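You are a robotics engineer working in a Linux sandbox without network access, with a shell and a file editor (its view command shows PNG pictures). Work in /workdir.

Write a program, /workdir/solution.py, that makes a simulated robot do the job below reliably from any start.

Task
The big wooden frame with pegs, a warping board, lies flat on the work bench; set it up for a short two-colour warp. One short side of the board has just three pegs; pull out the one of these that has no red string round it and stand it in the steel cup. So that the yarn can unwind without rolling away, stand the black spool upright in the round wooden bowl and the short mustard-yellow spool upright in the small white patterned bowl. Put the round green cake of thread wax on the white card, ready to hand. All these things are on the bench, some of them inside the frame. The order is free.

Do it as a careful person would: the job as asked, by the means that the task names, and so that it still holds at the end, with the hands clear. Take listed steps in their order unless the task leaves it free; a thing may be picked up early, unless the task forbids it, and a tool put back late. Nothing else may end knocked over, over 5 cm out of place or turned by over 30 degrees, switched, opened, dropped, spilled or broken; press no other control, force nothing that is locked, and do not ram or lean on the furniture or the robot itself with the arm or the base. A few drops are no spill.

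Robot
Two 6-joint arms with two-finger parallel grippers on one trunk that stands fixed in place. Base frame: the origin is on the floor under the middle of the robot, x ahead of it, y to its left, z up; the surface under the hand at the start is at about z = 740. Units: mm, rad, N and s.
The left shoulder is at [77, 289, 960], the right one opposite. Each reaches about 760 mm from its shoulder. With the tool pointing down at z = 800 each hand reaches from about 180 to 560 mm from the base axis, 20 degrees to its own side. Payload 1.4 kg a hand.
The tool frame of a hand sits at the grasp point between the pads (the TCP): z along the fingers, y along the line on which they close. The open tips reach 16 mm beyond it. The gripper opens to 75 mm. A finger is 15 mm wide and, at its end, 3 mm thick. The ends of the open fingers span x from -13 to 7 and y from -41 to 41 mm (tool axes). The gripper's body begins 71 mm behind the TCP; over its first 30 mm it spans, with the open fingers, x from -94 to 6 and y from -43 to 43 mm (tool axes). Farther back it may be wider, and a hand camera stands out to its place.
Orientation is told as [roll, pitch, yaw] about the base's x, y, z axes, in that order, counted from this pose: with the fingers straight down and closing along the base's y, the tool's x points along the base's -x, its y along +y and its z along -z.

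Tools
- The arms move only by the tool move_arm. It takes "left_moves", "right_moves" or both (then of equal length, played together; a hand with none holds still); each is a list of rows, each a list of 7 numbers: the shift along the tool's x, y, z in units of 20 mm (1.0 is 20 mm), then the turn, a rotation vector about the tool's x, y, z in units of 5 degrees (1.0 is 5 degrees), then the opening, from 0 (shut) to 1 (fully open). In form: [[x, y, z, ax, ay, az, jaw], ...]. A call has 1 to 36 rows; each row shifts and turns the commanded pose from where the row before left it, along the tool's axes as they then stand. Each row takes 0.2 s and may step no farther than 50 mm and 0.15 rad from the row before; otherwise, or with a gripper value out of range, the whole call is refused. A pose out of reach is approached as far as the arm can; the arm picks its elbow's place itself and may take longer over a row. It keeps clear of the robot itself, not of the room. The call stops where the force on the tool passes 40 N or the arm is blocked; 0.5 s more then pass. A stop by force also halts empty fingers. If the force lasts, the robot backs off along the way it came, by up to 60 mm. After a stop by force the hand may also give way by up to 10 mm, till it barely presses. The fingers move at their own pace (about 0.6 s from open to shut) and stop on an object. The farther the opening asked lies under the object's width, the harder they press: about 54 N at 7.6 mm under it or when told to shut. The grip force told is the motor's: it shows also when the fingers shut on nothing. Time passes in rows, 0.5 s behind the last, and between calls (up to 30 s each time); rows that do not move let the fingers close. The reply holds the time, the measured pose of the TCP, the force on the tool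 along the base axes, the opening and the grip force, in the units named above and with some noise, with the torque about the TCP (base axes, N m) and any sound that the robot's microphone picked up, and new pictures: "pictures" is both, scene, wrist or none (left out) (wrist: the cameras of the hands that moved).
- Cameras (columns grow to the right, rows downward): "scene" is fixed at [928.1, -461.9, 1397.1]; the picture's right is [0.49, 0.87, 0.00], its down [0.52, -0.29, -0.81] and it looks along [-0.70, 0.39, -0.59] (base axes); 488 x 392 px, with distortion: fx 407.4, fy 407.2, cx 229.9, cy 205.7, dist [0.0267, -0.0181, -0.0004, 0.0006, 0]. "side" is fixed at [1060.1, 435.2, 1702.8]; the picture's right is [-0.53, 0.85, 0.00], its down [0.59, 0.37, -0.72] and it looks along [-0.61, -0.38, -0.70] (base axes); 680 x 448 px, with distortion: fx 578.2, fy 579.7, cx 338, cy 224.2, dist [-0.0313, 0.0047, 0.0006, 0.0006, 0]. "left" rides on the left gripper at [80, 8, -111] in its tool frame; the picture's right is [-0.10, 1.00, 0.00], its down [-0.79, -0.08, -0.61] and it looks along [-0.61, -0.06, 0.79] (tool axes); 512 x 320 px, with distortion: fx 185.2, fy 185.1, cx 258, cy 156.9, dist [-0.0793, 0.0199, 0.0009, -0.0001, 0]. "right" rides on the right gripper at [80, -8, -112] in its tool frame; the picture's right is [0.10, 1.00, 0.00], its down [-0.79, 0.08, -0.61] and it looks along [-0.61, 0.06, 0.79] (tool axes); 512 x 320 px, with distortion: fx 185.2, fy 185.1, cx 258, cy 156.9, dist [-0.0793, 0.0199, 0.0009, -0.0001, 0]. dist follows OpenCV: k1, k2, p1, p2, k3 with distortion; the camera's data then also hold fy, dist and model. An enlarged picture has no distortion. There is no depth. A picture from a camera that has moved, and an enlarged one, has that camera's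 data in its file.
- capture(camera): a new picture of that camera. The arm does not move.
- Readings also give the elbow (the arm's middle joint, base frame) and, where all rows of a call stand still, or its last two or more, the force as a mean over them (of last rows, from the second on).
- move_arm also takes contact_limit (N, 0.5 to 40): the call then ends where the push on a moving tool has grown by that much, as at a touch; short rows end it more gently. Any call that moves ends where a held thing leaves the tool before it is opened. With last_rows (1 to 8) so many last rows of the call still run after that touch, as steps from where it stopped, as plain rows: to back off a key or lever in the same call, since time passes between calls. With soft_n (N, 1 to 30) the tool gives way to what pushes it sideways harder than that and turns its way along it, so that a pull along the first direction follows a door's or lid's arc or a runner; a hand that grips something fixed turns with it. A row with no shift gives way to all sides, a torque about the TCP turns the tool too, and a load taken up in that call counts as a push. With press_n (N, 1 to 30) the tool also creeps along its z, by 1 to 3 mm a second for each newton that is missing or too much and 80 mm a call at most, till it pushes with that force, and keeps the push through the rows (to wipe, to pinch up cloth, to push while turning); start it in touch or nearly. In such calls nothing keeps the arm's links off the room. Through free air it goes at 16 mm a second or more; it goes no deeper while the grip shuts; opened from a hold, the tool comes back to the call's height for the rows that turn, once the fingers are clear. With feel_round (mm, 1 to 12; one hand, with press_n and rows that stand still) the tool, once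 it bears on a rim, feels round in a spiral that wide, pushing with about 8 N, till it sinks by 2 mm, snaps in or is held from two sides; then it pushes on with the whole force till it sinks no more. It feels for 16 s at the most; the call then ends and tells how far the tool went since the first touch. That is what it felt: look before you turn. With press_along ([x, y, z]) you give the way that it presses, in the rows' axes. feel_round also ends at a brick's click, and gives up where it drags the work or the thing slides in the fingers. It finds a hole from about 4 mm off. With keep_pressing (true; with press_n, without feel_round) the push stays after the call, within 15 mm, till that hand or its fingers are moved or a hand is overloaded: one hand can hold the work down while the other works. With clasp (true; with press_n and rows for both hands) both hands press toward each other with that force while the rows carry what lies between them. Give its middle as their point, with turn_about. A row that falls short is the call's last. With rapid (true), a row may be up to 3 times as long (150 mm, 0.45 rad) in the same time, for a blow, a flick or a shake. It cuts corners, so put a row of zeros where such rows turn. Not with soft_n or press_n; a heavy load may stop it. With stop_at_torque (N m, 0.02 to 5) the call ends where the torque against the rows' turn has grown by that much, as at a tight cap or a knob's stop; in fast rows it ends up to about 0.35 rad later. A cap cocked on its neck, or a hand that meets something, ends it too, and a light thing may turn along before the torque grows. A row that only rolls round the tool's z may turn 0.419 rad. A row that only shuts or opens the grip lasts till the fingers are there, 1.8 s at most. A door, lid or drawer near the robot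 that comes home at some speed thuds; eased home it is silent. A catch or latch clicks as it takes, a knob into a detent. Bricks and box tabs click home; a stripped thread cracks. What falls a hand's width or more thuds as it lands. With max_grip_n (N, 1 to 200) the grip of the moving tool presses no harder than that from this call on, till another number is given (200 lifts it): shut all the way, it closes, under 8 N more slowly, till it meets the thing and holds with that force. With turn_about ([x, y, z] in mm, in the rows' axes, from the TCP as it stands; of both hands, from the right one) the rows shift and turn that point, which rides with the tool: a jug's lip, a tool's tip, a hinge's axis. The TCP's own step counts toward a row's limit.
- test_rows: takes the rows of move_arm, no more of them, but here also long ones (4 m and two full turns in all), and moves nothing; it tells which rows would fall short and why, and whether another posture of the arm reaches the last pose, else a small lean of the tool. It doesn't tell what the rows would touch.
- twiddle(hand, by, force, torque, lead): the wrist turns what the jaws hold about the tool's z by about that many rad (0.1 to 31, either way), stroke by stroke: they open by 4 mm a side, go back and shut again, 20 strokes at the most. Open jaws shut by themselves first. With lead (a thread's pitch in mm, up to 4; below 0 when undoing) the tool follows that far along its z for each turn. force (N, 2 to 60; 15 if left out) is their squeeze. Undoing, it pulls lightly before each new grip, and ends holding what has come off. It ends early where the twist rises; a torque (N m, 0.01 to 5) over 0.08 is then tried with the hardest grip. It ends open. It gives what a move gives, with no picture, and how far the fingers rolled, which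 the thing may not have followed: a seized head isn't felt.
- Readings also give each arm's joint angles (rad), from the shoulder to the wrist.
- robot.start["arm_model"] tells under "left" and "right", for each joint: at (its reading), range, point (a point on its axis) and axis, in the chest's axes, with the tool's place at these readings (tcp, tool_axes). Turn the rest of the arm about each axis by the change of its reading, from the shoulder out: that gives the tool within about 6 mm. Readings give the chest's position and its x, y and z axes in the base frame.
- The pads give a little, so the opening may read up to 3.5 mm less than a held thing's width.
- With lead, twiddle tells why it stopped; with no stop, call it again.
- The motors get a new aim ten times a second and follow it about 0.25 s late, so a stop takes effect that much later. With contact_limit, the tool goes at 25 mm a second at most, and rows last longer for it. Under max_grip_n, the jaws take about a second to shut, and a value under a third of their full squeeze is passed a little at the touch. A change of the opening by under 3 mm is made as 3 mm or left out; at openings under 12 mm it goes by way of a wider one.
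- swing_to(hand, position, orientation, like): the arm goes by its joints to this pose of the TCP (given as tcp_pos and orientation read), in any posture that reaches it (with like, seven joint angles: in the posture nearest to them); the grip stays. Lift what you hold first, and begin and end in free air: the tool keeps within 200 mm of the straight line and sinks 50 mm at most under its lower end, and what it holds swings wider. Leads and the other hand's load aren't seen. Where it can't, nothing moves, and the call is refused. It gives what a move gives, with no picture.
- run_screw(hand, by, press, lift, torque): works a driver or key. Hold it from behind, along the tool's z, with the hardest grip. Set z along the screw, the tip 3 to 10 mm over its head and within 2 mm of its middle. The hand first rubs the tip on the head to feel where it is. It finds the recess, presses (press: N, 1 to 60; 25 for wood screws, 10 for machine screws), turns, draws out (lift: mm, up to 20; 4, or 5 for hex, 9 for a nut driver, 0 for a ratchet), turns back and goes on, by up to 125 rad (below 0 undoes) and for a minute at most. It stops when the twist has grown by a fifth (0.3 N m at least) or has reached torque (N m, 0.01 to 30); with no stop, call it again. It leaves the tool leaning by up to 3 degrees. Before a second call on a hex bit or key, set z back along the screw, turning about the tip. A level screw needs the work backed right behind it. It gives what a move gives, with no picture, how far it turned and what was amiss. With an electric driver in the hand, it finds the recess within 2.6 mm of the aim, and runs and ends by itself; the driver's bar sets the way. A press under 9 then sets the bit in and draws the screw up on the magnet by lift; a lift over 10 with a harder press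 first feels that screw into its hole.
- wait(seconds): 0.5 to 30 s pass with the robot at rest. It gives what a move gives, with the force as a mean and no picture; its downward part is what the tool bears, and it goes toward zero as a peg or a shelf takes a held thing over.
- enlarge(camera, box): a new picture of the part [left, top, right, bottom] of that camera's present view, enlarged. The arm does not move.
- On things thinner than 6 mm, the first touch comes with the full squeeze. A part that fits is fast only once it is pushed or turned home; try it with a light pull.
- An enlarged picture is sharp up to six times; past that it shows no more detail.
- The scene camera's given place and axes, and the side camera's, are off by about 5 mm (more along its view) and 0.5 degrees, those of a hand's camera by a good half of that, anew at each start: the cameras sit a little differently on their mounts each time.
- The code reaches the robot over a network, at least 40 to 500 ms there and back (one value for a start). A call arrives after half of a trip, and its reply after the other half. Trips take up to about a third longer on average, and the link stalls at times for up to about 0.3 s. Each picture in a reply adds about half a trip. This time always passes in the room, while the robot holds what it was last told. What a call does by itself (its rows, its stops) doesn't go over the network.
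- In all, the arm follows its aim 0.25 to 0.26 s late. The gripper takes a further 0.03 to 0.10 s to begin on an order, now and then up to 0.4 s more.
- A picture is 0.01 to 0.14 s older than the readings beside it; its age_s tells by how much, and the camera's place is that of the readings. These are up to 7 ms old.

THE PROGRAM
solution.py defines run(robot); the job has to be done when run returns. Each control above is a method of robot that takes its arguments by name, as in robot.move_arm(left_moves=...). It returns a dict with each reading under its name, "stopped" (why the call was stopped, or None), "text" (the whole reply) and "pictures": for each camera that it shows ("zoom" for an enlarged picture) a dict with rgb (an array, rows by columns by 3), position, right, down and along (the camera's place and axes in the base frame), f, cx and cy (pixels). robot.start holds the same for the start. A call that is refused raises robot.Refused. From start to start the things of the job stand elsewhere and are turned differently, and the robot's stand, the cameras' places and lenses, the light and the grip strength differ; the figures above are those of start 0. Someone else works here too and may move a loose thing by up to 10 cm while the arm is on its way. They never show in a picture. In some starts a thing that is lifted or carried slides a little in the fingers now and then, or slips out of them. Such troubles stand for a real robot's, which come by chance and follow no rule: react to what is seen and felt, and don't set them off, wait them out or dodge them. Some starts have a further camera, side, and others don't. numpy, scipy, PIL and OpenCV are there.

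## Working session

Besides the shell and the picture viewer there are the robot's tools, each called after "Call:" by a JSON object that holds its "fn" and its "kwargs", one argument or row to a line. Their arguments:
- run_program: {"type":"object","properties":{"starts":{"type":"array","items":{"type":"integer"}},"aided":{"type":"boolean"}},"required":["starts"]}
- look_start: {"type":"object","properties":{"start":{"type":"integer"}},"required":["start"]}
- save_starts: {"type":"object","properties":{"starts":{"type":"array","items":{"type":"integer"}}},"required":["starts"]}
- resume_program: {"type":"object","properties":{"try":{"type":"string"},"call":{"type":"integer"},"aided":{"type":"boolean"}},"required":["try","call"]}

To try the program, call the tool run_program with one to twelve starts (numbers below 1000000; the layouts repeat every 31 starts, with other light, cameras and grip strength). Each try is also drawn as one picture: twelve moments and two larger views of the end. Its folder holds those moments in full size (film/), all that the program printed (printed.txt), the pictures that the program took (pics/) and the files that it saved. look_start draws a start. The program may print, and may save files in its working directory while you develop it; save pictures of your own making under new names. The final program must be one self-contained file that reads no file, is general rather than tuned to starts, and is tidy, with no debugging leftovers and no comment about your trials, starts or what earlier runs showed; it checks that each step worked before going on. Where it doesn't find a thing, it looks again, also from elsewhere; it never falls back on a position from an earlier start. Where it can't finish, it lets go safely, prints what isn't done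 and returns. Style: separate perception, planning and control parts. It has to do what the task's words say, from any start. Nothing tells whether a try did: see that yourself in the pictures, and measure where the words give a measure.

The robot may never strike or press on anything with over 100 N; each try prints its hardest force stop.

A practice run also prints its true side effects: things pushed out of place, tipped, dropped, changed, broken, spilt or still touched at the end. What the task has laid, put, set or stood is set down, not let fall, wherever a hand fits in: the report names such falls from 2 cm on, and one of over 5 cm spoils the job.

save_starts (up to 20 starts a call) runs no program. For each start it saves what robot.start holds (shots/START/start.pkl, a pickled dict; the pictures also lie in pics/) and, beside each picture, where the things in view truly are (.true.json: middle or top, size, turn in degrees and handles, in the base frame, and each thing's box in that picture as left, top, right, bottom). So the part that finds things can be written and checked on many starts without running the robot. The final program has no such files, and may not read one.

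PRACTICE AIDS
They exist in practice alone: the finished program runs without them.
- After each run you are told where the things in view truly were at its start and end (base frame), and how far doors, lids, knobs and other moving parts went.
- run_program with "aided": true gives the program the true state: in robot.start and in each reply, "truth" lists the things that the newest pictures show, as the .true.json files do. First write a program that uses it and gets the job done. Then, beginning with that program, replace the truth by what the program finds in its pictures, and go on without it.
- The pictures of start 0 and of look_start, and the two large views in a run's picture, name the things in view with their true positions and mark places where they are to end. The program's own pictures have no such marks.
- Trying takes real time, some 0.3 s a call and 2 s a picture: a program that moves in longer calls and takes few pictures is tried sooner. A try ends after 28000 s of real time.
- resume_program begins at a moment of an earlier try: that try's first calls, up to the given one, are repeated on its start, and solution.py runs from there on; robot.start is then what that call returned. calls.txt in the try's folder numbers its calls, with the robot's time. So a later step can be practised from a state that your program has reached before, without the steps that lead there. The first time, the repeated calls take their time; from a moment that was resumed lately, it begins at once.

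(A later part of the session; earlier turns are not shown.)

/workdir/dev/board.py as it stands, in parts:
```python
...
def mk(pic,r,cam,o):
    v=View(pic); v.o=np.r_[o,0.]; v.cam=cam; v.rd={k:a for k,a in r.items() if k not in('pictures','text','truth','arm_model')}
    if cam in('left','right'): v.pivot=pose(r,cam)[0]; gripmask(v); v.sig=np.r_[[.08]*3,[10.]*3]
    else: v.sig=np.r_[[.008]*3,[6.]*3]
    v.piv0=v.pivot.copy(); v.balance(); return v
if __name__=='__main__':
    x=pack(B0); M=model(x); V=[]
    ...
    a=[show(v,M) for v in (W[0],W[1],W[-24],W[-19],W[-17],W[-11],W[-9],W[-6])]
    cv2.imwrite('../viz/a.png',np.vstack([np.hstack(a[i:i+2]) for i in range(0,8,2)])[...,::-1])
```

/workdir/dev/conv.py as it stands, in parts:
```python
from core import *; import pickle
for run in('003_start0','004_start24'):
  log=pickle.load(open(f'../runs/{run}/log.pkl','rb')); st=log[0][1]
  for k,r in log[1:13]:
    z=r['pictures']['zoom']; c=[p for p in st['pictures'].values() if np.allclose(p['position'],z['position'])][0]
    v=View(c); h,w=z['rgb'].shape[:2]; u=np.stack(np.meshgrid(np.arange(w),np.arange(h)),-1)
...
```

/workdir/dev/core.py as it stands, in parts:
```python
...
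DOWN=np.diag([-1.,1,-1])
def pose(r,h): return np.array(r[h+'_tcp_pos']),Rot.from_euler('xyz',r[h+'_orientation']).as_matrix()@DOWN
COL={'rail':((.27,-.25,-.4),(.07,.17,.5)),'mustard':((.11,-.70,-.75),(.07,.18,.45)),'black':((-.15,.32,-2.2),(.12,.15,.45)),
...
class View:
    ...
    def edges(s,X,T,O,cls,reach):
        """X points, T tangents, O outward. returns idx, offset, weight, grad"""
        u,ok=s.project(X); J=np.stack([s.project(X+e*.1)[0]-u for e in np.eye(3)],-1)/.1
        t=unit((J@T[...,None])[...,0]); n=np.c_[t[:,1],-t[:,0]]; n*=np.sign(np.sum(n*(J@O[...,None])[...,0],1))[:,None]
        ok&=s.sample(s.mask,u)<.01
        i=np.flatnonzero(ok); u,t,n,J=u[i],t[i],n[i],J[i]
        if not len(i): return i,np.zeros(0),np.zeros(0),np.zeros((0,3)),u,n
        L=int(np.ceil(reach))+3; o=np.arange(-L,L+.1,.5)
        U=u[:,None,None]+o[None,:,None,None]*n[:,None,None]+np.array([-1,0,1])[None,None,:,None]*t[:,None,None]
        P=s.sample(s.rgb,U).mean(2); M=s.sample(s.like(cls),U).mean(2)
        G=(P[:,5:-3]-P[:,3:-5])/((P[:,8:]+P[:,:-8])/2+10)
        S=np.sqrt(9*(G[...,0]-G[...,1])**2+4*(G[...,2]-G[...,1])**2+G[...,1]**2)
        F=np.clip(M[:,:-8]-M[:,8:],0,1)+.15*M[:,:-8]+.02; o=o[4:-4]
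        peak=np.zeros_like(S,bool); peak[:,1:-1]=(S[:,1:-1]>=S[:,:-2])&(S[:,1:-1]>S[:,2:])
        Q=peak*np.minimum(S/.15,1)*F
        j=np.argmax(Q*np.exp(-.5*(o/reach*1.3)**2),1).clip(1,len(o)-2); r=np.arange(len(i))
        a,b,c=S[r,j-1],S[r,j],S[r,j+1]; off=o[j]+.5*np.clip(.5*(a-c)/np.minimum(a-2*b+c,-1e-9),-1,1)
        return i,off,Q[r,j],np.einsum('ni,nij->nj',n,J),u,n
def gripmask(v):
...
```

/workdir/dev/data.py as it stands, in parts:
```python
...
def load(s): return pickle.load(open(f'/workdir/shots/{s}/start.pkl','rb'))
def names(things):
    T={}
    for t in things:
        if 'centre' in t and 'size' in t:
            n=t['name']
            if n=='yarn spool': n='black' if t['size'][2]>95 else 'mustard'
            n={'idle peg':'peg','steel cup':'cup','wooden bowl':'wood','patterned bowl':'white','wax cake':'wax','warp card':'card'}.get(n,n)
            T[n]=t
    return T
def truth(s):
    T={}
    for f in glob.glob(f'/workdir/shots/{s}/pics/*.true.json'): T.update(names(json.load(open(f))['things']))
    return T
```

```bash
mkdir -p /workdir/parts; cd /workdir/parts; cat > 0_head.py <<'E'
"""Set up a warping board: idle peg into the cup, spools into their bowls, wax onto the card.

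Perception fits shape models to the pictures; the wooden frame serves as the landmark that tells
where each camera, and so each hand, truly is.  Planning picks an arm, a grasp and a way that are
in reach and clear of everything known.  Control moves in short legs, looks after each one and
checks every step.  Units are mm, rad and N; poses are 4x4 matrices in the base frame.
"""
import itertools
from collections import namedtuple

import cv2
import numpy as np
from scipy.spatial.transform import Rotation

BENCH_Z = 740.0
UP = np.array([0.0, 0.0, 1.0])
SIDES = ("left", "right")
FULL_OPENING = 75.0


# ======================================================================================
# Geometry
# ======================================================================================

def unit(v):
    return v / np.maximum(np.linalg.norm(v, axis=-1, keepdims=True), 1e-9)


def spin(vector):
    return Rotation.from_rotvec(vector).as_matrix()


def frame(rotation=np.eye(3), origin=(0, 0, 0)):
    pose = np.eye(4)
    pose[:3, :3], pose[:3, 3] = rotation, origin
    return pose


def inverse(pose):
    return frame(pose[:3, :3].T, -pose[:3, :3].T @ pose[:3, 3])


def to_world(pose, points):
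    return np.asarray(points) @ pose[:3, :3].T + pose[:3, 3]


def to_local(pose, points):
    return (np.asarray(points) - pose[:3, 3]) @ pose[:3, :3]


def shifted(pose, shift):
    return frame(pose[:3, :3], pose[:3, 3] + shift)


def twisted(pose, twist, pivot=None):
    """The pose turned by twist[:3] about the pivot (its own origin by default), shifted by twist[3:]."""
    pivot = pose[:3, 3] if pivot is None else pivot
    turn = spin(twist[:3])
    return frame(turn, pivot - turn @ pivot + twist[3:]) @ pose


def twist_between(start, end):
    turn = Rotation.from_matrix(end[:3, :3] @ start[:3, :3].T).as_rotvec()
    return np.concatenate([turn, end[:3, 3] - start[:3, 3]])


def between(start, end, share):
    return twisted(start, share * twist_between(start, end))


def tool_axes(roll, pitch, yaw):
    return Rotation.from_euler("xyz", [roll, pitch, yaw]).as_matrix() @ np.diag([-1.0, 1.0, -1.0])


def angle_from_up(direction):
    return np.arccos(np.clip(direction[2], -1, 1))


def grid(*axes):
    return np.stack(np.meshgrid(*axes, indexing="ij"), -1).reshape(-1, len(axes)).astype(float)


def ring(radius, height, count=24):
    angles = np.arange(count) * 2 * np.pi / count
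    return np.column_stack([radius * np.cos(angles), radius * np.sin(angles), np.full(count, height)])


def across(direction):
    """Two unit vectors square to the direction(s) and to each other."""
    first = unit(np.cross(direction, [0.31, 0.95, 0.04]))
    return first, np.cross(direction, first)

E
cat > 1_models.py <<'E'

# ======================================================================================
# Models of the things
# ======================================================================================

# Mean and spread of (log R/G, log B/G, log G), counted from the colour of the bench top.
COLOURS = {
    "beech": ((0.27, -0.25, -0.40), (0.07, 0.17, 0.50)),
    "hole": ((0.08, 0.10, -1.70), (0.25, 0.30, 0.50)),
    "mustard": ((0.11, -0.68, -0.80), (0.07, 0.18, 0.45)),
    "black": ((-0.18, 0.34, -2.10), (0.13, 0.15, 0.50)),
    "green": ((-0.43, -0.15, -0.25), (0.09, 0.13, 0.50)),
    "white": ((-0.17, 0.29, 0.15), (0.06, 0.08, 0.45)),
    "walnut": ((0.13, 0.03, -1.00), (0.08, 0.13, 0.35)),
    "steel": ((-0.03, -0.04, -0.65), (0.06, 0.09, 0.35)),
    "finger": ((-0.22, 0.40, -1.10), (0.14, 0.18, 0.65)),
}

Outline = namedtuple("Outline", "colour points tangents outward")


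class Shape:
    """A convex solid with its origin under its middle; a vessel also has a floor and a mouth."""

    def __init__(self, colour, vertices, floor=None, mouth_colour=None):
        self.colour, self.vertices = colour, np.array(vertices, float)
        self.floor, self.mouth_colour = floor, mouth_colour
        self.height = self.vertices[:, 2].max()
        self.radius = np.linalg.norm(self.vertices[:, :2], axis=1).max()
        self.mouth = self.vertices[self.vertices[:, 2] == self.height] * [0.945, 0.945, 1]


def turned(profile):
    """Vertices of a solid of revolution, from (radius, height) pairs."""
    return np.vstack([ring(radius, height, 36) for radius, height in profile])


SHAPES = {
    "peg": Shape("beech", turned([(7.4, 0), (7.4, 174), (6.2, 176)])),
    "cup": Shape("steel", turned([(30, 0), (33.5, 5), (34.5, 115)]), floor=4, mouth_colour="black"),
    "black spool": Shape("black", turned([(14, 0), (18, 6), (21.5, 18), (20.5, 96), (17, 106), (10, 113)])),
    "mustard spool": Shape("mustard", turned([(16, 0), (21, 5), (23.5, 15), (21.5, 60), (17.5, 70), (10, 77)])),
    "wooden bowl": Shape("walnut", turned([(28, 0), (44, 16), (54, 36), (59, 59)]), floor=7),
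    "white bowl": Shape("white", turned([(30, 0), (40, 10), (45, 28), (49.5, 56)]), floor=4),
    "wax": Shape("green", turned([(18, 0), (19.5, 2), (19, 13), (17, 16)])),
    "card": Shape("white", grid([-38, 38], [-63.5, 63.5], [0.3])),
}

# The frame, in its own axes: the origin is the first hole on top of the three-peg side, x runs
# along that side and y toward the other short side.  A rail is given by two opposite corners.
RAILS = np.array([
    [[-86, -20.2, -40], [494, 20.2, 0]],
    [[-86, 860, -40], [494, 900.4, 0]],
    [[-53.4, -42, -38.7], [-13.2, 923, 2]],
    [[430.6, -42, -38.7], [470.8, 923, 2]],
])
PEG_HOLES = grid(69.0 * np.arange(7), [0], [0])
OTHER_HOLES = grid([-33.3], 56 + 173.6 * np.arange(3), [2])
HOLE_RADIUS, HOLE_DEPTH = 7.3, 31.5
FRAME_AT_REST = frame(spin([-0.0240, -0.0107, 0]), [0, 0, BENCH_Z + 65.3])


def finger_vertices(opening, sign):
    """Corners of one wedge-shaped finger in the tool's axes."""
    tip = grid([-13, 7], sign * (opening / 2 + np.array([0, 3.5])), [16])
    root = grid([-94, 7], sign * (opening / 2 + np.array([0, 27])), [-71])
    return np.vstack([tip, root])


def hand_spheres(opening):
    """Spheres (x, y, z, radius) in the tool's axes: those of the fingers, and those of the rest."""
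    wedge = [(14, (-10, 4), 2), (2, (-14, 3), 3.5), (-14, (-24, -10, 2), 5.5),
             (-40, (-48, -24, -2), 9), (-66, (-84, -58, -32, -6), 13.5)]
    fingers = [(x, sign * (opening / 2 + r), z, r) for z, xs, r in wedge for x in xs for sign in (-1, 1)]
    body = [(x, y, -87, 16) for x in (-80, -44, -8) for y in (-32, 0, 32)]
    wrist = [(-44, 0, z, 32) for z in (-115, -150, -190)] + [(-100, 0, -166, 42), (-44, 0, -240, 48)]
    camera = [(x, 0, -122, 10) for x in (0, 20, 40, 60)] + [(86, 0, -119, 24)]
    return np.array(fingers, float), np.array(body + wrist + camera, float)


class Body:
    """A thing of known shape at an estimated pose."""

    def __init__(self, name, pose, shape=None):
        self.name, self.pose, self.shape = name, pose, shape or SHAPES[name]

    @property
    def foot(self):
        return self.pose[:3, 3]

    @property
    def axis(self):
        return self.pose[:3, 2]

    @property
    def middle(self):
        return self.foot + self.axis * self.shape.height / 2

    pivot = middle

    def outlines(self, eye):
        found = [silhouette(self.shape.colour, to_world(self.pose, self.shape.vertices), eye)]
        mouth = to_world(self.pose, self.shape.mouth)
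        if self.shape.mouth_colour and unit(eye - mouth[0]) @ self.axis > 0.15:
            found.append(silhouette(self.shape.mouth_colour, mouth, eye))
        return found

    def distance(self, points):
        """Signed distance of the points from the upright cylinder that encloses the thing."""
        local = to_local(self.pose, points)
        half = self.shape.height / 2
        return box_distance(np.stack([np.linalg.norm(local[..., :2], axis=-1) - self.shape.radius,
                                      np.abs(local[..., 2] - half) - half], -1))


class Board:
    """The wooden frame: four rails with holes."""

    def __init__(self, pose):
        self.pose = pose

    @property
    def pivot(self):
        return self.pose[:3, 3]

    def outlines(self, eye):
        eye, axes = to_local(self.pose, eye), np.eye(3)
        found = []
        for low, high in RAILS:
            along = int(np.argmax(high - low))
            sideways, middle, half = axes[1 - along], (low + high) / 2, (high - low) / 2
            for out, up in itertools.product((sideways, -sideways), (UP, -UP)):
                corner = middle + (out + up) * (half - 0.4)
                if ((eye - corner) @ out > 0) != ((eye - corner) @ up > 0):
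                    points = corner + np.outer(np.arange(80 - half[along], half[along] - 80, 9), axes[along])
                    count = (len(points), 1)
                    found.append(("beech", points, np.tile(axes[along], count), np.tile(out + up, count)))
        spokes = ring(1, 0, 10)
        for hole in np.vstack([PEG_HOLES, OTHER_HOLES]):
            if unit(eye - hole)[2] > 0.3:
                found.append(("hole", hole + HOLE_RADIUS * spokes, np.cross(UP, spokes), spokes))
        turn = self.pose[:3, :3].T
        merged = []
        for colour in {part[0] for part in found}:
            points, tangents, outward = (np.vstack([part[i] for part in found if part[0] == colour])
                                         for i in (1, 2, 3))
            merged.append(Outline(colour, to_world(self.pose, points), tangents @ turn, outward @ turn))
        return merged

    def probes(self, eye):
        """Points that should look like the rails (weight 1) and points just beside them (weight -1)."""
        points = []
        for low, high in RAILS:
            along = np.eye(3)[np.argmax(high - low)]
            middles = (low + high) / 2 + np.outer(np.linspace(-0.38, 0.38, 24), along * (high - low))
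            beside = unit(np.cross(along, middles - to_local(self.pose, eye)))
            half_width = 20 * np.abs(beside).sum(axis=1, keepdims=True)
            points.append(np.stack([middles + k * half_width * beside for k in (-1.5, -0.6, 0.6, 1.5)], 1))
        points = np.vstack(points).reshape(-1, 3)
        return to_world(self.pose, points), np.tile([-1, 1, 1, -1], len(points) // 4)

    def peg_pose(self, hole):
        return self.pose @ frame(origin=PEG_HOLES[hole] - HOLE_DEPTH * UP)

    def distance(self, points):
        local = to_local(self.pose, points)[..., None, :]
        return box_distance(np.maximum(RAILS[:, 0] - local, local - RAILS[:, 1])).min(-1)


def box_distance(beyond):
    return np.linalg.norm(np.maximum(beyond, 0), axis=-1) + np.minimum(beyond.max(-1), 0)


def silhouette(colour, vertices, eye, count=64):
    """Evenly spaced points on the outline of a convex solid as it is seen from the eye."""
    middle = vertices.mean(0)
    sight = unit(middle - eye)
    rays = vertices - eye
    flat = rays @ np.column_stack(across(sight)) / np.maximum(rays @ sight, 5)[:, None]
    order = cv2.convexHull((1000 * flat).astype(np.float32), returnPoints=False).ravel()
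    order = np.append(order, order[0])
    run = np.append(0, np.cumsum(np.linalg.norm(np.diff(flat[order], axis=0), axis=1)))
    at = (np.arange(count) + 0.5) * run[-1] / count
    piece = np.searchsorted(run, at) - 1
    start, end = vertices[order[piece]], vertices[order[piece + 1]]
    points = start + (end - start) * ((at - run[piece]) / np.diff(run)[piece])[:, None]
    return Outline(colour, points, unit(end - start), unit(points - middle))

E
cat > 2_view.py <<'E'

# ======================================================================================
# Perception: single pictures
# ======================================================================================

Edges = namedtuple("Edges", "points offsets quality gradients")


class View:
    """A picture with its lens, the camera's estimated pose and the parts that the robot hides."""

    def __init__(self, picture, pose=None):
        axes = np.column_stack([picture["right"], picture["down"], picture["along"]])
        self.told_pose = frame(Rotation.from_matrix(axes).as_matrix(), picture["position"])
        self.pose = self.told_pose if pose is None else pose
        self.pivot = self.eye
        self.focal = np.array([picture["f"], picture.get("fy", picture["f"])])
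        self.centre = np.array([picture["cx"], picture["cy"]]) - 0.5
        self.distortion = np.array(picture.get("dist", np.zeros(5)))
        self.rgb = cv2.GaussianBlur(np.asarray(picture["rgb"], np.float32), (0, 0), 0.7)
        self.size = np.array(self.rgb.shape[1::-1])
        logs = np.log(self.rgb + 6)
        self.tint = logs - logs[..., 1:2] * np.float32([1, 0, 1])
        self.tint = self.tint[..., [0, 2, 1]]
        self.bench_tint = np.array([0.27, -0.42, 4.7])
        self.robot = np.zeros(self.rgb.shape[:2], np.uint8)
        self._likeness = {}

    @property
    def eye(self):
        return self.pose[:3, 3]

    def project(self, points):
        """Pixels of the points, and whether they lie in the picture."""
        local = to_local(self.pose, points)
        flat = local[..., :2] / np.maximum(local[..., 2:], 1e-3)
        x, y = flat[..., 0], flat[..., 1]
        k1, k2, p1, p2 = self.distortion[:4]
        r2 = np.minimum(x * x + y * y, 4)
        skew = np.stack([2 * p1 * x * y + p2 * (r2 + 2 * x * x), p1 * (r2 + 2 * y * y) + 2 * p2 * x * y], -1)
        pixels = (flat * (1 + r2 * (k1 + k2 * r2))[..., None] + skew * (r2 < 4)[..., None])
        pixels = pixels * self.focal + self.centre
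        inside = (local[..., 2] > 15) & (r2 < 3.5) & ((pixels > 2) & (pixels < self.size - 3)).all(-1)
        return pixels, inside

    def scale(self, point):
        """Pixels per mm at the point."""
        return self.focal[0] / np.linalg.norm(point - self.eye)

    @staticmethod
    def sample(image, pixels):
        count, width = pixels.size // 2, 1024
        places = np.zeros((count // width + 1, width, 2), np.float32)
        places.reshape(-1, 2)[:count] = np.clip(pixels.reshape(-1, 2), -9, 9999)
        values = cv2.remap(image, places, None, cv2.INTER_LINEAR, borderMode=cv2.BORDER_REPLICATE)
        return values.reshape((-1,) + image.shape[2:])[:count].reshape(pixels.shape[:-1] + image.shape[2:])

    def visible(self, points, cover):
        pixels, inside = self.project(points)
        return pixels, inside & (self.sample(cover, pixels) == 0)

    def balance(self, expected):
        """Takes the bench's colour in this picture as the reference for all other colours."""
        pixels, seen = self.visible(grid(np.arange(230, 700, 6), np.arange(-520, 520, 6), [BENCH_Z]), self.robot)
        tints = self.sample(self.tint, pixels[seen])
        self.bench_tint = expected
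        for width in (0.08, 0.06, 0.05, 0.04, 0.04):
            weights = np.exp(-0.5 * (((tints - self.bench_tint) / [width, 1.5 * width, 0.45]) ** 2).sum(1))
            self.bench_tint = (weights @ tints + 20 * expected) / (weights.sum() + 20)
        self._likeness = {}

    def likeness(self, colour):
        """For each pixel, from 0 to 1, how well it matches the named colour."""
        if colour not in self._likeness:
            mean, spread = COLOURS[colour]
            off = (self.tint - np.float32(self.bench_tint + mean)) / np.float32(spread)
            self._likeness[colour] = 1 / (1 + ((off * off).sum(-1) / 6) ** 2)
        return self._likeness[colour]

    def paint(self, mask, vertices, value=255):
        """Fills the outline of a convex solid into the mask."""
        points = silhouette(None, vertices, self.eye, 96).points
        points = points[to_local(self.pose, points)[:, 2] > 15]
        if len(points) > 2:
            pixels = np.clip(self.project(points)[0], -3000, 3000)
            cv2.fillPoly(mask, [np.round(pixels).astype(np.int32)], value)

    def paint_spheres(self, mask, spheres):
        local = to_local(self.pose, spheres[:, :3])
        pixels = self.project(spheres[:, :3])[0]
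        for pixel, depth, radius in zip(pixels, local[:, 2], spheres[:, 3]):
            if depth > 30 and np.abs(pixel).max() < 3000:
                cv2.circle(mask, (int(pixel[0]), int(pixel[1])), int(self.focal[0] * radius / depth) + 1, 255, -1)

    def edges(self, outline, cover, reach):
        """Looks across the outline, up to reach pixels, for the border of the outline's colour."""
        pixels, seen = self.visible(outline.points, cover)
        points, pixels = outline.points[seen], pixels[seen]
        if not len(points):
            return Edges(points, np.zeros(0), np.zeros(0), points)
        slopes = (self.project(points[:, None] + 0.1 * np.eye(3))[0] - pixels[:, None]) / 0.1
        along = unit(np.einsum("ni,nij->nj", outline.tangents[seen], slopes))
        normals = along[:, ::-1] * [1, -1]
        normals *= np.sign(np.einsum("ni,nij,nj->n", outline.outward[seen], slopes, normals))[:, None]

        steps = np.arange(-np.ceil(reach) - 3, np.ceil(reach) + 3.1, 0.5)
        strips = (pixels[:, None, None] + steps[:, None, None] * normals[:, None, None]
                  + np.array([-1, 0, 1])[:, None] * along[:, None, None])
        rgb = self.sample(self.rgb, strips).mean(2)
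        like = self.sample(self.likeness(outline.colour), strips).mean(2)
        red, green, blue = np.moveaxis((rgb[:, 5:-3] - rgb[:, 3:-5]) / ((rgb[:, 8:] + rgb[:, :-8]) / 2 + 10), -1, 0)
        strength = np.sqrt(9 * (red - green) ** 2 + 4 * (blue - green) ** 2 + green ** 2)
        fitting = np.clip(like[:, :-8] - like[:, 8:], 0, 1) + 0.15 * like[:, :-8] + 0.05
        steps = steps[5:-5]
        before, peak, after = strength[:, :-2], strength[:, 1:-1], strength[:, 2:]
        quality = ((peak >= before) & (peak > after)) * np.minimum(peak / 0.15, 1) * fitting[:, 1:-1]
        best = np.arange(len(points)), np.argmax(quality * np.exp(-0.85 * (steps / reach) ** 2), 1)
        bend = np.minimum(before[best] - 2 * peak[best] + after[best], -1e-9)
        offsets = steps[best[1]] + np.clip(0.25 * (before[best] - after[best]) / bend, -0.5, 0.5)
        return Edges(points, offsets, np.minimum(quality[best], 1), np.einsum("nij,nj->ni", slopes, normals))


def slack(turn, shift):
    """Standard deviations of a pose about and along the base's axes, as the factor of a covariance."""
    return np.diag(np.concatenate([np.broadcast_to(turn, 3), np.broadcast_to(shift, 3)]).astype(float))


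def refine(sights, free, reaches):
    """Moves the free cameras and bodies till the outlines lie on the edges in the pictures.

    sights lists (view, body, cover); free maps a view or body to the factor of its prior covariance.
    Returns the factor-space covariance that is left for each of them.
    """
    first = {item: (item.pose, item.pivot.copy()) for item in free}
    ends = np.cumsum([factor.shape[1] for factor in free.values()])
    slots = {item: slice(end - free[item].shape[1], end) for item, end in zip(free, ends)}
    state, information = np.zeros(ends[-1]), np.eye(ends[-1])
    for reach in reaches:
        rows, offsets, quality, noise = [], [], [], []
        for view, body, cover in sights:
            for outline in body.outlines(view.eye):
                edges = view.edges(outline, cover, reach)
                row = np.zeros((len(edges.offsets), len(state)))
                for item, sign in ((body, 1), (view, -1)):
                    if item in free:
                        lever = np.cross(edges.points - first[item][1], edges.gradients)
                        row[:, slots[item]] = sign * np.hstack([lever, edges.gradients]) @ free[item]
                rows.append(row)
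                offsets.append(edges.offsets)
                quality.append(edges.quality)
                noise.append(np.hypot(max(0.5, reach / 3), 0.5 * np.linalg.norm(edges.gradients, axis=1)))
        if not rows:
            break
        rows, offsets, quality, noise = map(np.concatenate, (rows, offsets, quality, noise))
        step = np.zeros(len(state))
        for _ in range(4):
            weights = 0.3 * quality / (noise ** 2 + (offsets - rows @ step) ** 2)
            information = rows.T @ (rows * weights[:, None]) + np.eye(len(state))
            step = np.linalg.solve(information, rows.T @ (weights * offsets) - state)
        state += step
        for item, (pose, pivot) in first.items():
            item.pose = twisted(pose, free[item] @ state[slots[item]], pivot)
    left = np.linalg.inv(information)
    return {item: left[slot, slot] for item, slot in slots.items()}


def edge_support(view, body, cover):
    """The share of the body's outline that is in sight, and how well the picture bears that part out."""
    outlines = body.outlines(view.eye)
    found = [view.edges(outline, cover, 3) for outline in outlines]
    quality = np.concatenate([edges.quality for edges in found])
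    offsets = np.concatenate([edges.offsets for edges in found])
    allowed = np.hypot(1.2, 1.2 * np.concatenate([np.linalg.norm(edges.gradients, axis=1) for edges in found]))
    share = len(quality) / sum(len(outline.points) for outline in outlines)
    return share, float(np.sum(np.minimum(2.5 * quality, 1) * (np.abs(offsets) < allowed)) / max(len(quality), 1))


def colour_support(view, shape, rotation, feet, cover):
    """For the shape at each of the places: the share in sight, and how much its colour stands out."""
    vertices = (shape.mouth if shape.mouth_colour else shape.vertices) @ rotation.T
    middle = vertices.mean(0)
    vertices = vertices[::3] - middle if len(vertices) > 12 else vertices - middle
    middles = feet + middle
    first, second = across(unit(middles - view.eye))
    spokes = ring(1, 0, 12)
    outward = spokes[:, :1] * first[:, None] + spokes[:, 1:2] * second[:, None]
    rim = vertices[np.argmax(outward.astype(np.float32) @ vertices.T.astype(np.float32), -1)]
    rim = (rim + np.roll(rim, 1, axis=1) * 0.15) / 1.15
    means, shares = [], []
    for offsets in (np.hstack([0.8 * rim, 0.4 * rim[:, ::2]]), rim + 9 * outward):
        pixels, seen = view.visible(middles[:, None] + offsets, cover)
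        like = view.sample(view.likeness(shape.mouth_colour or shape.colour), pixels)
        means.append(((like * seen).sum(1) + 0.3) / (seen.sum(1) + 1))
        shares.append(seen.mean(1))
    return np.minimum(*shares), means[0] - means[1]


def frame_contrast(view, board, moves):
    """How well the rails stand out in the picture if the frame is moved in each of these ways."""
    points, weights = board.probes(view.eye)
    like = cv2.GaussianBlur(view.likeness("beech"), (0, 0), 1.5) - 0.4
    scores = []
    for chunk in np.array_split(moves, len(moves) // 1000 + 1):
        pixels, seen = view.visible(points @ chunk[:, :3, :3].transpose(0, 2, 1) + chunk[:, None, :3, 3], view.robot)
        scores.append((view.sample(like, pixels) * seen) @ weights / len(weights))
    return np.concatenate(scores)

E
cd /workdir/dev; cat > build.sh <<'E'
cat /workdir/parts/[0-9]_*.py > /workdir/dev/prog.py
E
sh build.sh; cat > calib.py <<'E'
import prog as P, numpy as np, cv2, pickle
from prog import *; from data import load,truth,names
np.set_printoptions(precision=2,suppress=True,linewidth=200)
def board_at(o): return Board(shifted(FRAME_AT_REST,[o[0]-68.1,o[1]-3.3,0]))
def reading(r,h): return frame(tool_axes(*r[h+'_orientation']),r[h+'_tcp_pos'])
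NM={'cup':'cup','black spool':'black','mustard spool':'mustard','wooden bowl':'wood','white bowl':'white','wax':'wax','card':'card'}
def bodies(T):
    o=np.array(T['peg']['centre'][:2]); out={}
    rel={'cup':(-20,244),'black':(-10,404),'wood':(120,334),'wax':(40,144),'card':(130,214)}
    for n,k in NM.items():
        xy=o+rel[k] if k in rel else T[k]['centre'][:2]
        out[n]=Body(n,frame(spin([0,0,np.radians(4)]),[*xy,740]))
    return out
def mk(pic,r,cam,T):
    v=View(pic); v.cam=cam; v.T=T; v.board=board_at(T['peg']['centre']); v.bodies=bodies(T); v.r={k:a for k,a in r.items() if k not in('pictures','text','truth','arm_model')}
    if cam in SIDES:
        t=reading(r,cam); v.pivot=t[:3,3].copy(); v.read=t
        for s in(-1,1): v.paint(v.robot,to_world(t,finger_vertices(r[cam+'_width'],s)))
        v.paint(v.robot,to_world(t,grid([-94,6],[-64,64],[-68,-135]))); v.robot=cv2.dilate(v.robot,np.ones((9,9)))
    v.balance(np.array([.27,-.42,4.7]))
    if cam in SIDES:
        g=np.radians(np.arange(-9,9.1,1.5)); W=grid(g,g,g); Q=spin(W); M=np.tile(np.eye(4),(len(W),1,1)); M[:,:3,:3]=Q; M[:,:3,3]=v.pivot-Q@v.pivot
        v.pose=inverse(M[frame_contrast(v,v.board,M).argmax()])@v.pose
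        for i in range(2): refine([(v,v.board,v.robot)],{v:slack(.04,6)},(8,6,4) if i==0 else (4,3,2))
    else: refine([(v,v.board,v.robot)],{v:slack(.006,5)},(5,4,3,2))
    return v
def cover(v,b):
    m=v.robot.copy()
    for o in v.bodies.values():
        if o is not b and o.name!='card' and (b is v.board or b.name=='card' or np.linalg.norm(o.middle-v.eye)<np.linalg.norm(b.middle-v.eye)): v.paint(m,to_world(o.pose,o.shape.vertices))
    return cv2.dilate(m,np.ones((3,3)))
def show(v,bs,s=2):
    im=cv2.resize(np.clip(v.rgb,0,255).astype(np.uint8),None,fx=s,fy=s,interpolation=cv2.INTER_CUBIC)
    for b in bs:
        for o in b.outlines(v.eye):
            u,ok=v.visible(o.points,cover(v,b))
            for a in u[ok]: cv2.circle(im,tuple(((a+.5)*s*4).astype(int)),4,(0,255,255),-1,cv2.LINE_AA,2)
    return im
def allviews():
    V=[]
    for s in range(31):
        d=load(s); T=truth(s)
        for cam in('scene','side','left','right'):
            if (s+(cam in('scene','left')))%2==0 or cam in SIDES and s%3==0: V.append(mk(d['pictures'][cam],d,cam,T))
    for run,s in(('003_start0',0),('004_start24',24)):
        log=pickle.load(open(f'../runs/{run}/log.pkl','rb')); T=truth(s); st=log[0][1]
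        F={c:mk(st['pictures'][c],st,c,T) for c in('scene','side')}
        for i,(k,r) in enumerate(log):
            if k in SIDES: V.append(mk(r['pictures'][k],r,k,T)); V[-1].run=run
            if k=='zoom' and i<(16 if s==0 else 13):
                z=r['pictures']['zoom']; f=[f for f in F.values() if np.allclose(f.told_pose[:3,3],z['position'])][0]
                v=View(z,f.pose); v.cam='zoom'; v.board=f.board; v.bodies=f.bodies; v.bench_tint=f.bench_tint; V.append(v)
    return V
if __name__=='__main__':
    V=allviews()
    prof={'cup':[(30,0),(33.5,5),(34.5,115)],'black spool':[(14,0),(18,6),(21.5,18),(20.5,96),(17,106),(10,113)],'mustard spool':[(16,0),(21,5),(23.5,15),(21.5,60),(17.5,70),(10,77)],
      'wooden bowl':[(28,0),(44,16),(54,36),(59,59)],'white bowl':[(30,0),(40,10),(45,28),(49.5,56)],'wax':[(18,0),(19.5,2),(19,13),(17,16)]}
    prof={k:np.array(p,float) for k,p in prof.items()}
    for it in range(6):
        for v in V:
            v.C={b:cover(v,b) for b in [v.board,*v.bodies.values()]}
            refine([(v,b,c) for b,c in v.C.items()],{v:slack(.002,1.5) if v.cam not in SIDES else slack(.02,4)},(6,4,3) if v.cam=='zoom' else (3,2))
        for n,p in prof.items():
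            A=[];y=[];w=[]
            for v in V:
                b=v.bodies[n]; e=v.edges(b.outlines(v.eye)[0],v.C[b],6 if v.cam=='zoom' else 2.5)
                if not len(e.points): continue
                l=e.points-b.foot; gr=np.sum(e.gradients*unit(l*[1,1,0]),1)
                A.append(np.stack([np.interp(l[:,2],p[:,1],k) for k in np.eye(len(p))],1)*gr[:,None]); y.append(e.offsets); w.append(e.quality/(.25+.25*np.sum(e.gradients**2,1)+e.offsets**2))
            A,y,w=map(np.concatenate,(A,y,w)); d=np.linalg.solve(A.T@(A*w[:,None])+np.eye(len(p))*3,A.T@(w*y)); p[:,0]+=d
            SHAPES[n].vertices=turned(p)
            if it==5: print(n,p.round(1).tolist(),d)
    # board residuals per edge
    R={}
    for v in V:
        if v.cam=='zoom': continue
        for o in v.board.outlines(v.eye):
            e=v.edges(o,v.C[v.board],2.5); l=to_local(v.board.pose,e.points); g=e.gradients@v.board.pose[:3,:3]
            for a,gg,off,q in zip(l,g,e.offsets,e.quality):
                if o.colour=='hole': H=np.vstack([PEG_HOLES,OTHER_HOLES]); k=('hole',int(np.linalg.norm(H-a,axis=1).argmin()))
                else:
                    i=int(box_distance(np.maximum(RAILS[:,0]-a,a-RAILS[:,1])).argmin()); k=('rail',i,int(round(a[1 if i<2 else 0])),int(round(a[2])))
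                R.setdefault(k,[]).append([*gg,off,q])
    for k in sorted(R):
        a=np.array(R[k]); w=a[:,4]/(.3+a[:,3]**2); A=a[:,:3]; print(k,len(a),round(a[:,4].mean(),2),np.linalg.solve(A.T@(A*w[:,None])+np.eye(3)*3,A.T@(w*a[:,3])))
    for n in NM:
        D=[]
        for v in V:
            b=Body(n,v.bodies[n].pose); c=v.C[v.bodies[n]]
            if edge_support(v,b,c)[0]<.7: continue
            refine([(v,b,c)],{b:slack([0,0,.1*(n=='card')],[5,5,0])},(4,3,2)); D.append([*(b.foot-v.bodies[n].foot)[:2],edge_support(v,b,c)[1],colour_support(v,b.shape,b.pose[:3,:3],b.foot[None],c)[1][0]])
        D=np.array(D); print(n,len(D),*np.percentile(D,[2,15,50,85,98],axis=0).T)
    Z=[v for v in V if v.cam=='zoom']
    a=[cv2.resize(show(v,[v.board,*v.bodies.values()],1),(488,392)) for v in Z[:6]+Z[15:21]+Z[21:25]]
    cv2.imwrite('../viz/a.png',np.vstack([np.hstack(a[i:i+4]) for i in range(0,16,4)])[...,::-1])
    out=[(v.run,v.cam,v.r,v.told_pose,v.pose) for v in V if hasattr(v,'run')]; pickle.dump(out,open('poses.pkl','wb'))
E
time python3 calib.py
```

```text
cup [[29.9, 0.0], [32.2, 5.0], [35.2, 115.0]] [ 0.03 -0.1   0.06]
black spool [[15.9, 0.0], [20.7, 6.0], [22.5, 18.0], [22.6, 96.0], [20.9, 106.0], [13.6, 113.0]] [-0.06  0.07  0.05  0.05  0.21  0.12]
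mustard spool [[18.5, 0.0], [23.1, 5.0], [24.8, 15.0], [23.5, 60.0], [22.0, 70.0], [11.2, 77.0]] [0.11 0.13 0.04 0.04 0.06 0.22]
wooden bowl [[29.1, 0.0], [45.7, 16.0], [54.8, 36.0], [59.7, 59.0]] [0.11 0.13 0.02 0.01]
white bowl [[23.6, 0.0], [37.5, 10.0], [45.0, 28.0], [50.1, 56.0]] [-0.17 -0.29 -0.01  0.02]
wax [[14.6, 0.0], [17.9, 2.0], [18.1, 13.0], [13.5, 16.0]] [-0.03 -0.02  0.   -0.22]
('hole', 0) 953 0.4 [-0.18  0.6  -0.89]
('hole', 1) 966 0.18 [ 0.01  0.54 -0.45]
('hole', 2) 799 0.37 [ 0.02  0.54 -0.72]
('hole', 3) 598 0.35 [ 0.18  0.48 -0.53]
('hole', 4) 540 0.22 [ 0.49  0.22 -0.21]
('hole', 5) 484 0.17 [ 0.49  0.21 -0.11]
('hole', 6) 378 0.37 [ 0.6   0.5  -0.35]
('hole', 7) 943 0.32 [-0.36  0.38 -0.79]
('hole', 8) 749 0.36 [-0.21  0.61 -1.  ]
('hole', 9) 701 0.44 [-0.19  0.71 -0.88]
('rail', 0, -20, -40) 1884 0.79 [-0.   -0.02  0.01]
('rail', 0, -20, 0) 1550 0.73 [-0.   -0.01 -0.4 ]
('rail', 0, 20, -40) 1484 0.76 [-0.    1.41  0.09]
('rail', 0, 20, 0) 1969 0.58 [ 0.    0.67 -0.68]
('rail', 1, 860, -40) 2150 0.87 [ 0.   -0.34  0.55]
('rail', 1, 900, 0) 1744 0.47 [ 0.    1.48 -1.11]
('rail', 2, -53, -38) 3538 0.63 [-0.07 -0.   -1.38]
('rail', 2, -53, 2) 2670 0.71 [-0.04 -0.   -0.14]
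('rail', 2, -14, -38) 2236 0.85 [ 0.05 -0.   -1.05]
('rail', 2, -14, 2) 3415 0.78 [ 0.13 -0.   -0.37]
('rail', 3, 431, -38) 4051 0.69 [-0.44 -0.   -0.28]
('rail', 3, 431, 2) 469 0.9 [ 0.41  0.   -0.18]
('rail', 3, 470, -38) 333 0.9 [-0.45  0.   -0.26]
('rail', 3, 470, 2) 3402 0.51 [ 0.27 -0.   -0.21]
cup 86 [-1.51 -0.91  0.05  0.84  2.58] [-0.99 -0.3   0.15  0.71  1.86] [0.53 0.58 0.68 0.74 0.79] [0.46 0.57 0.77 0.82 0.87]
black spool 66 [-1.07 -0.71  0.03  0.68  1.07] [-1.02 -0.55 -0.13  0.22  0.73] [0.86 0.91 0.98 1.   1.  ] [0.65 0.72 0.77 0.81 0.85]
mustard spool 87 [-0.48 -0.14  0.08  0.45  0.82] [-1.13 -0.64 -0.    0.49  1.28] [0.65 0.86 0.93 0.99 1.  ] [0.46 0.55 0.64 0.73 0.75]
wooden bowl 78 [-0.99 -0.14  0.32  0.94  1.2 ] [-1.48 -0.73 -0.33  0.27  0.74] [0.54 0.6  0.7  0.8  0.84] [0.01 0.12 0.24 0.35 0.48]
white bowl 83 [-0.98 -0.39  0.07  0.64  1.37] [-4.04 -1.42 -0.22  0.29  1.04] [0.52 0.7  0.84 0.95 0.99] [0.37 0.55 0.77 0.85 0.88]
wax 85 [-0.58 -0.33  0.05  0.5   0.89] [-1.05 -0.75 -0.41  0.06  0.56] [0.1  0.83 0.92 1.   1.  ] [0.14 0.68 0.74 0.85 0.87]
card 71 [-0.88 -0.45  0.09  0.72  2.2 ] [-1.57 -0.54  0.09  0.93  1.69] [0.42 0.85 0.99 1.   1.  ] [0.22 0.66 0.82 0.86 0.88]
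real	0m37.846s
user	0m36.009s
sys	0m2.375s
```

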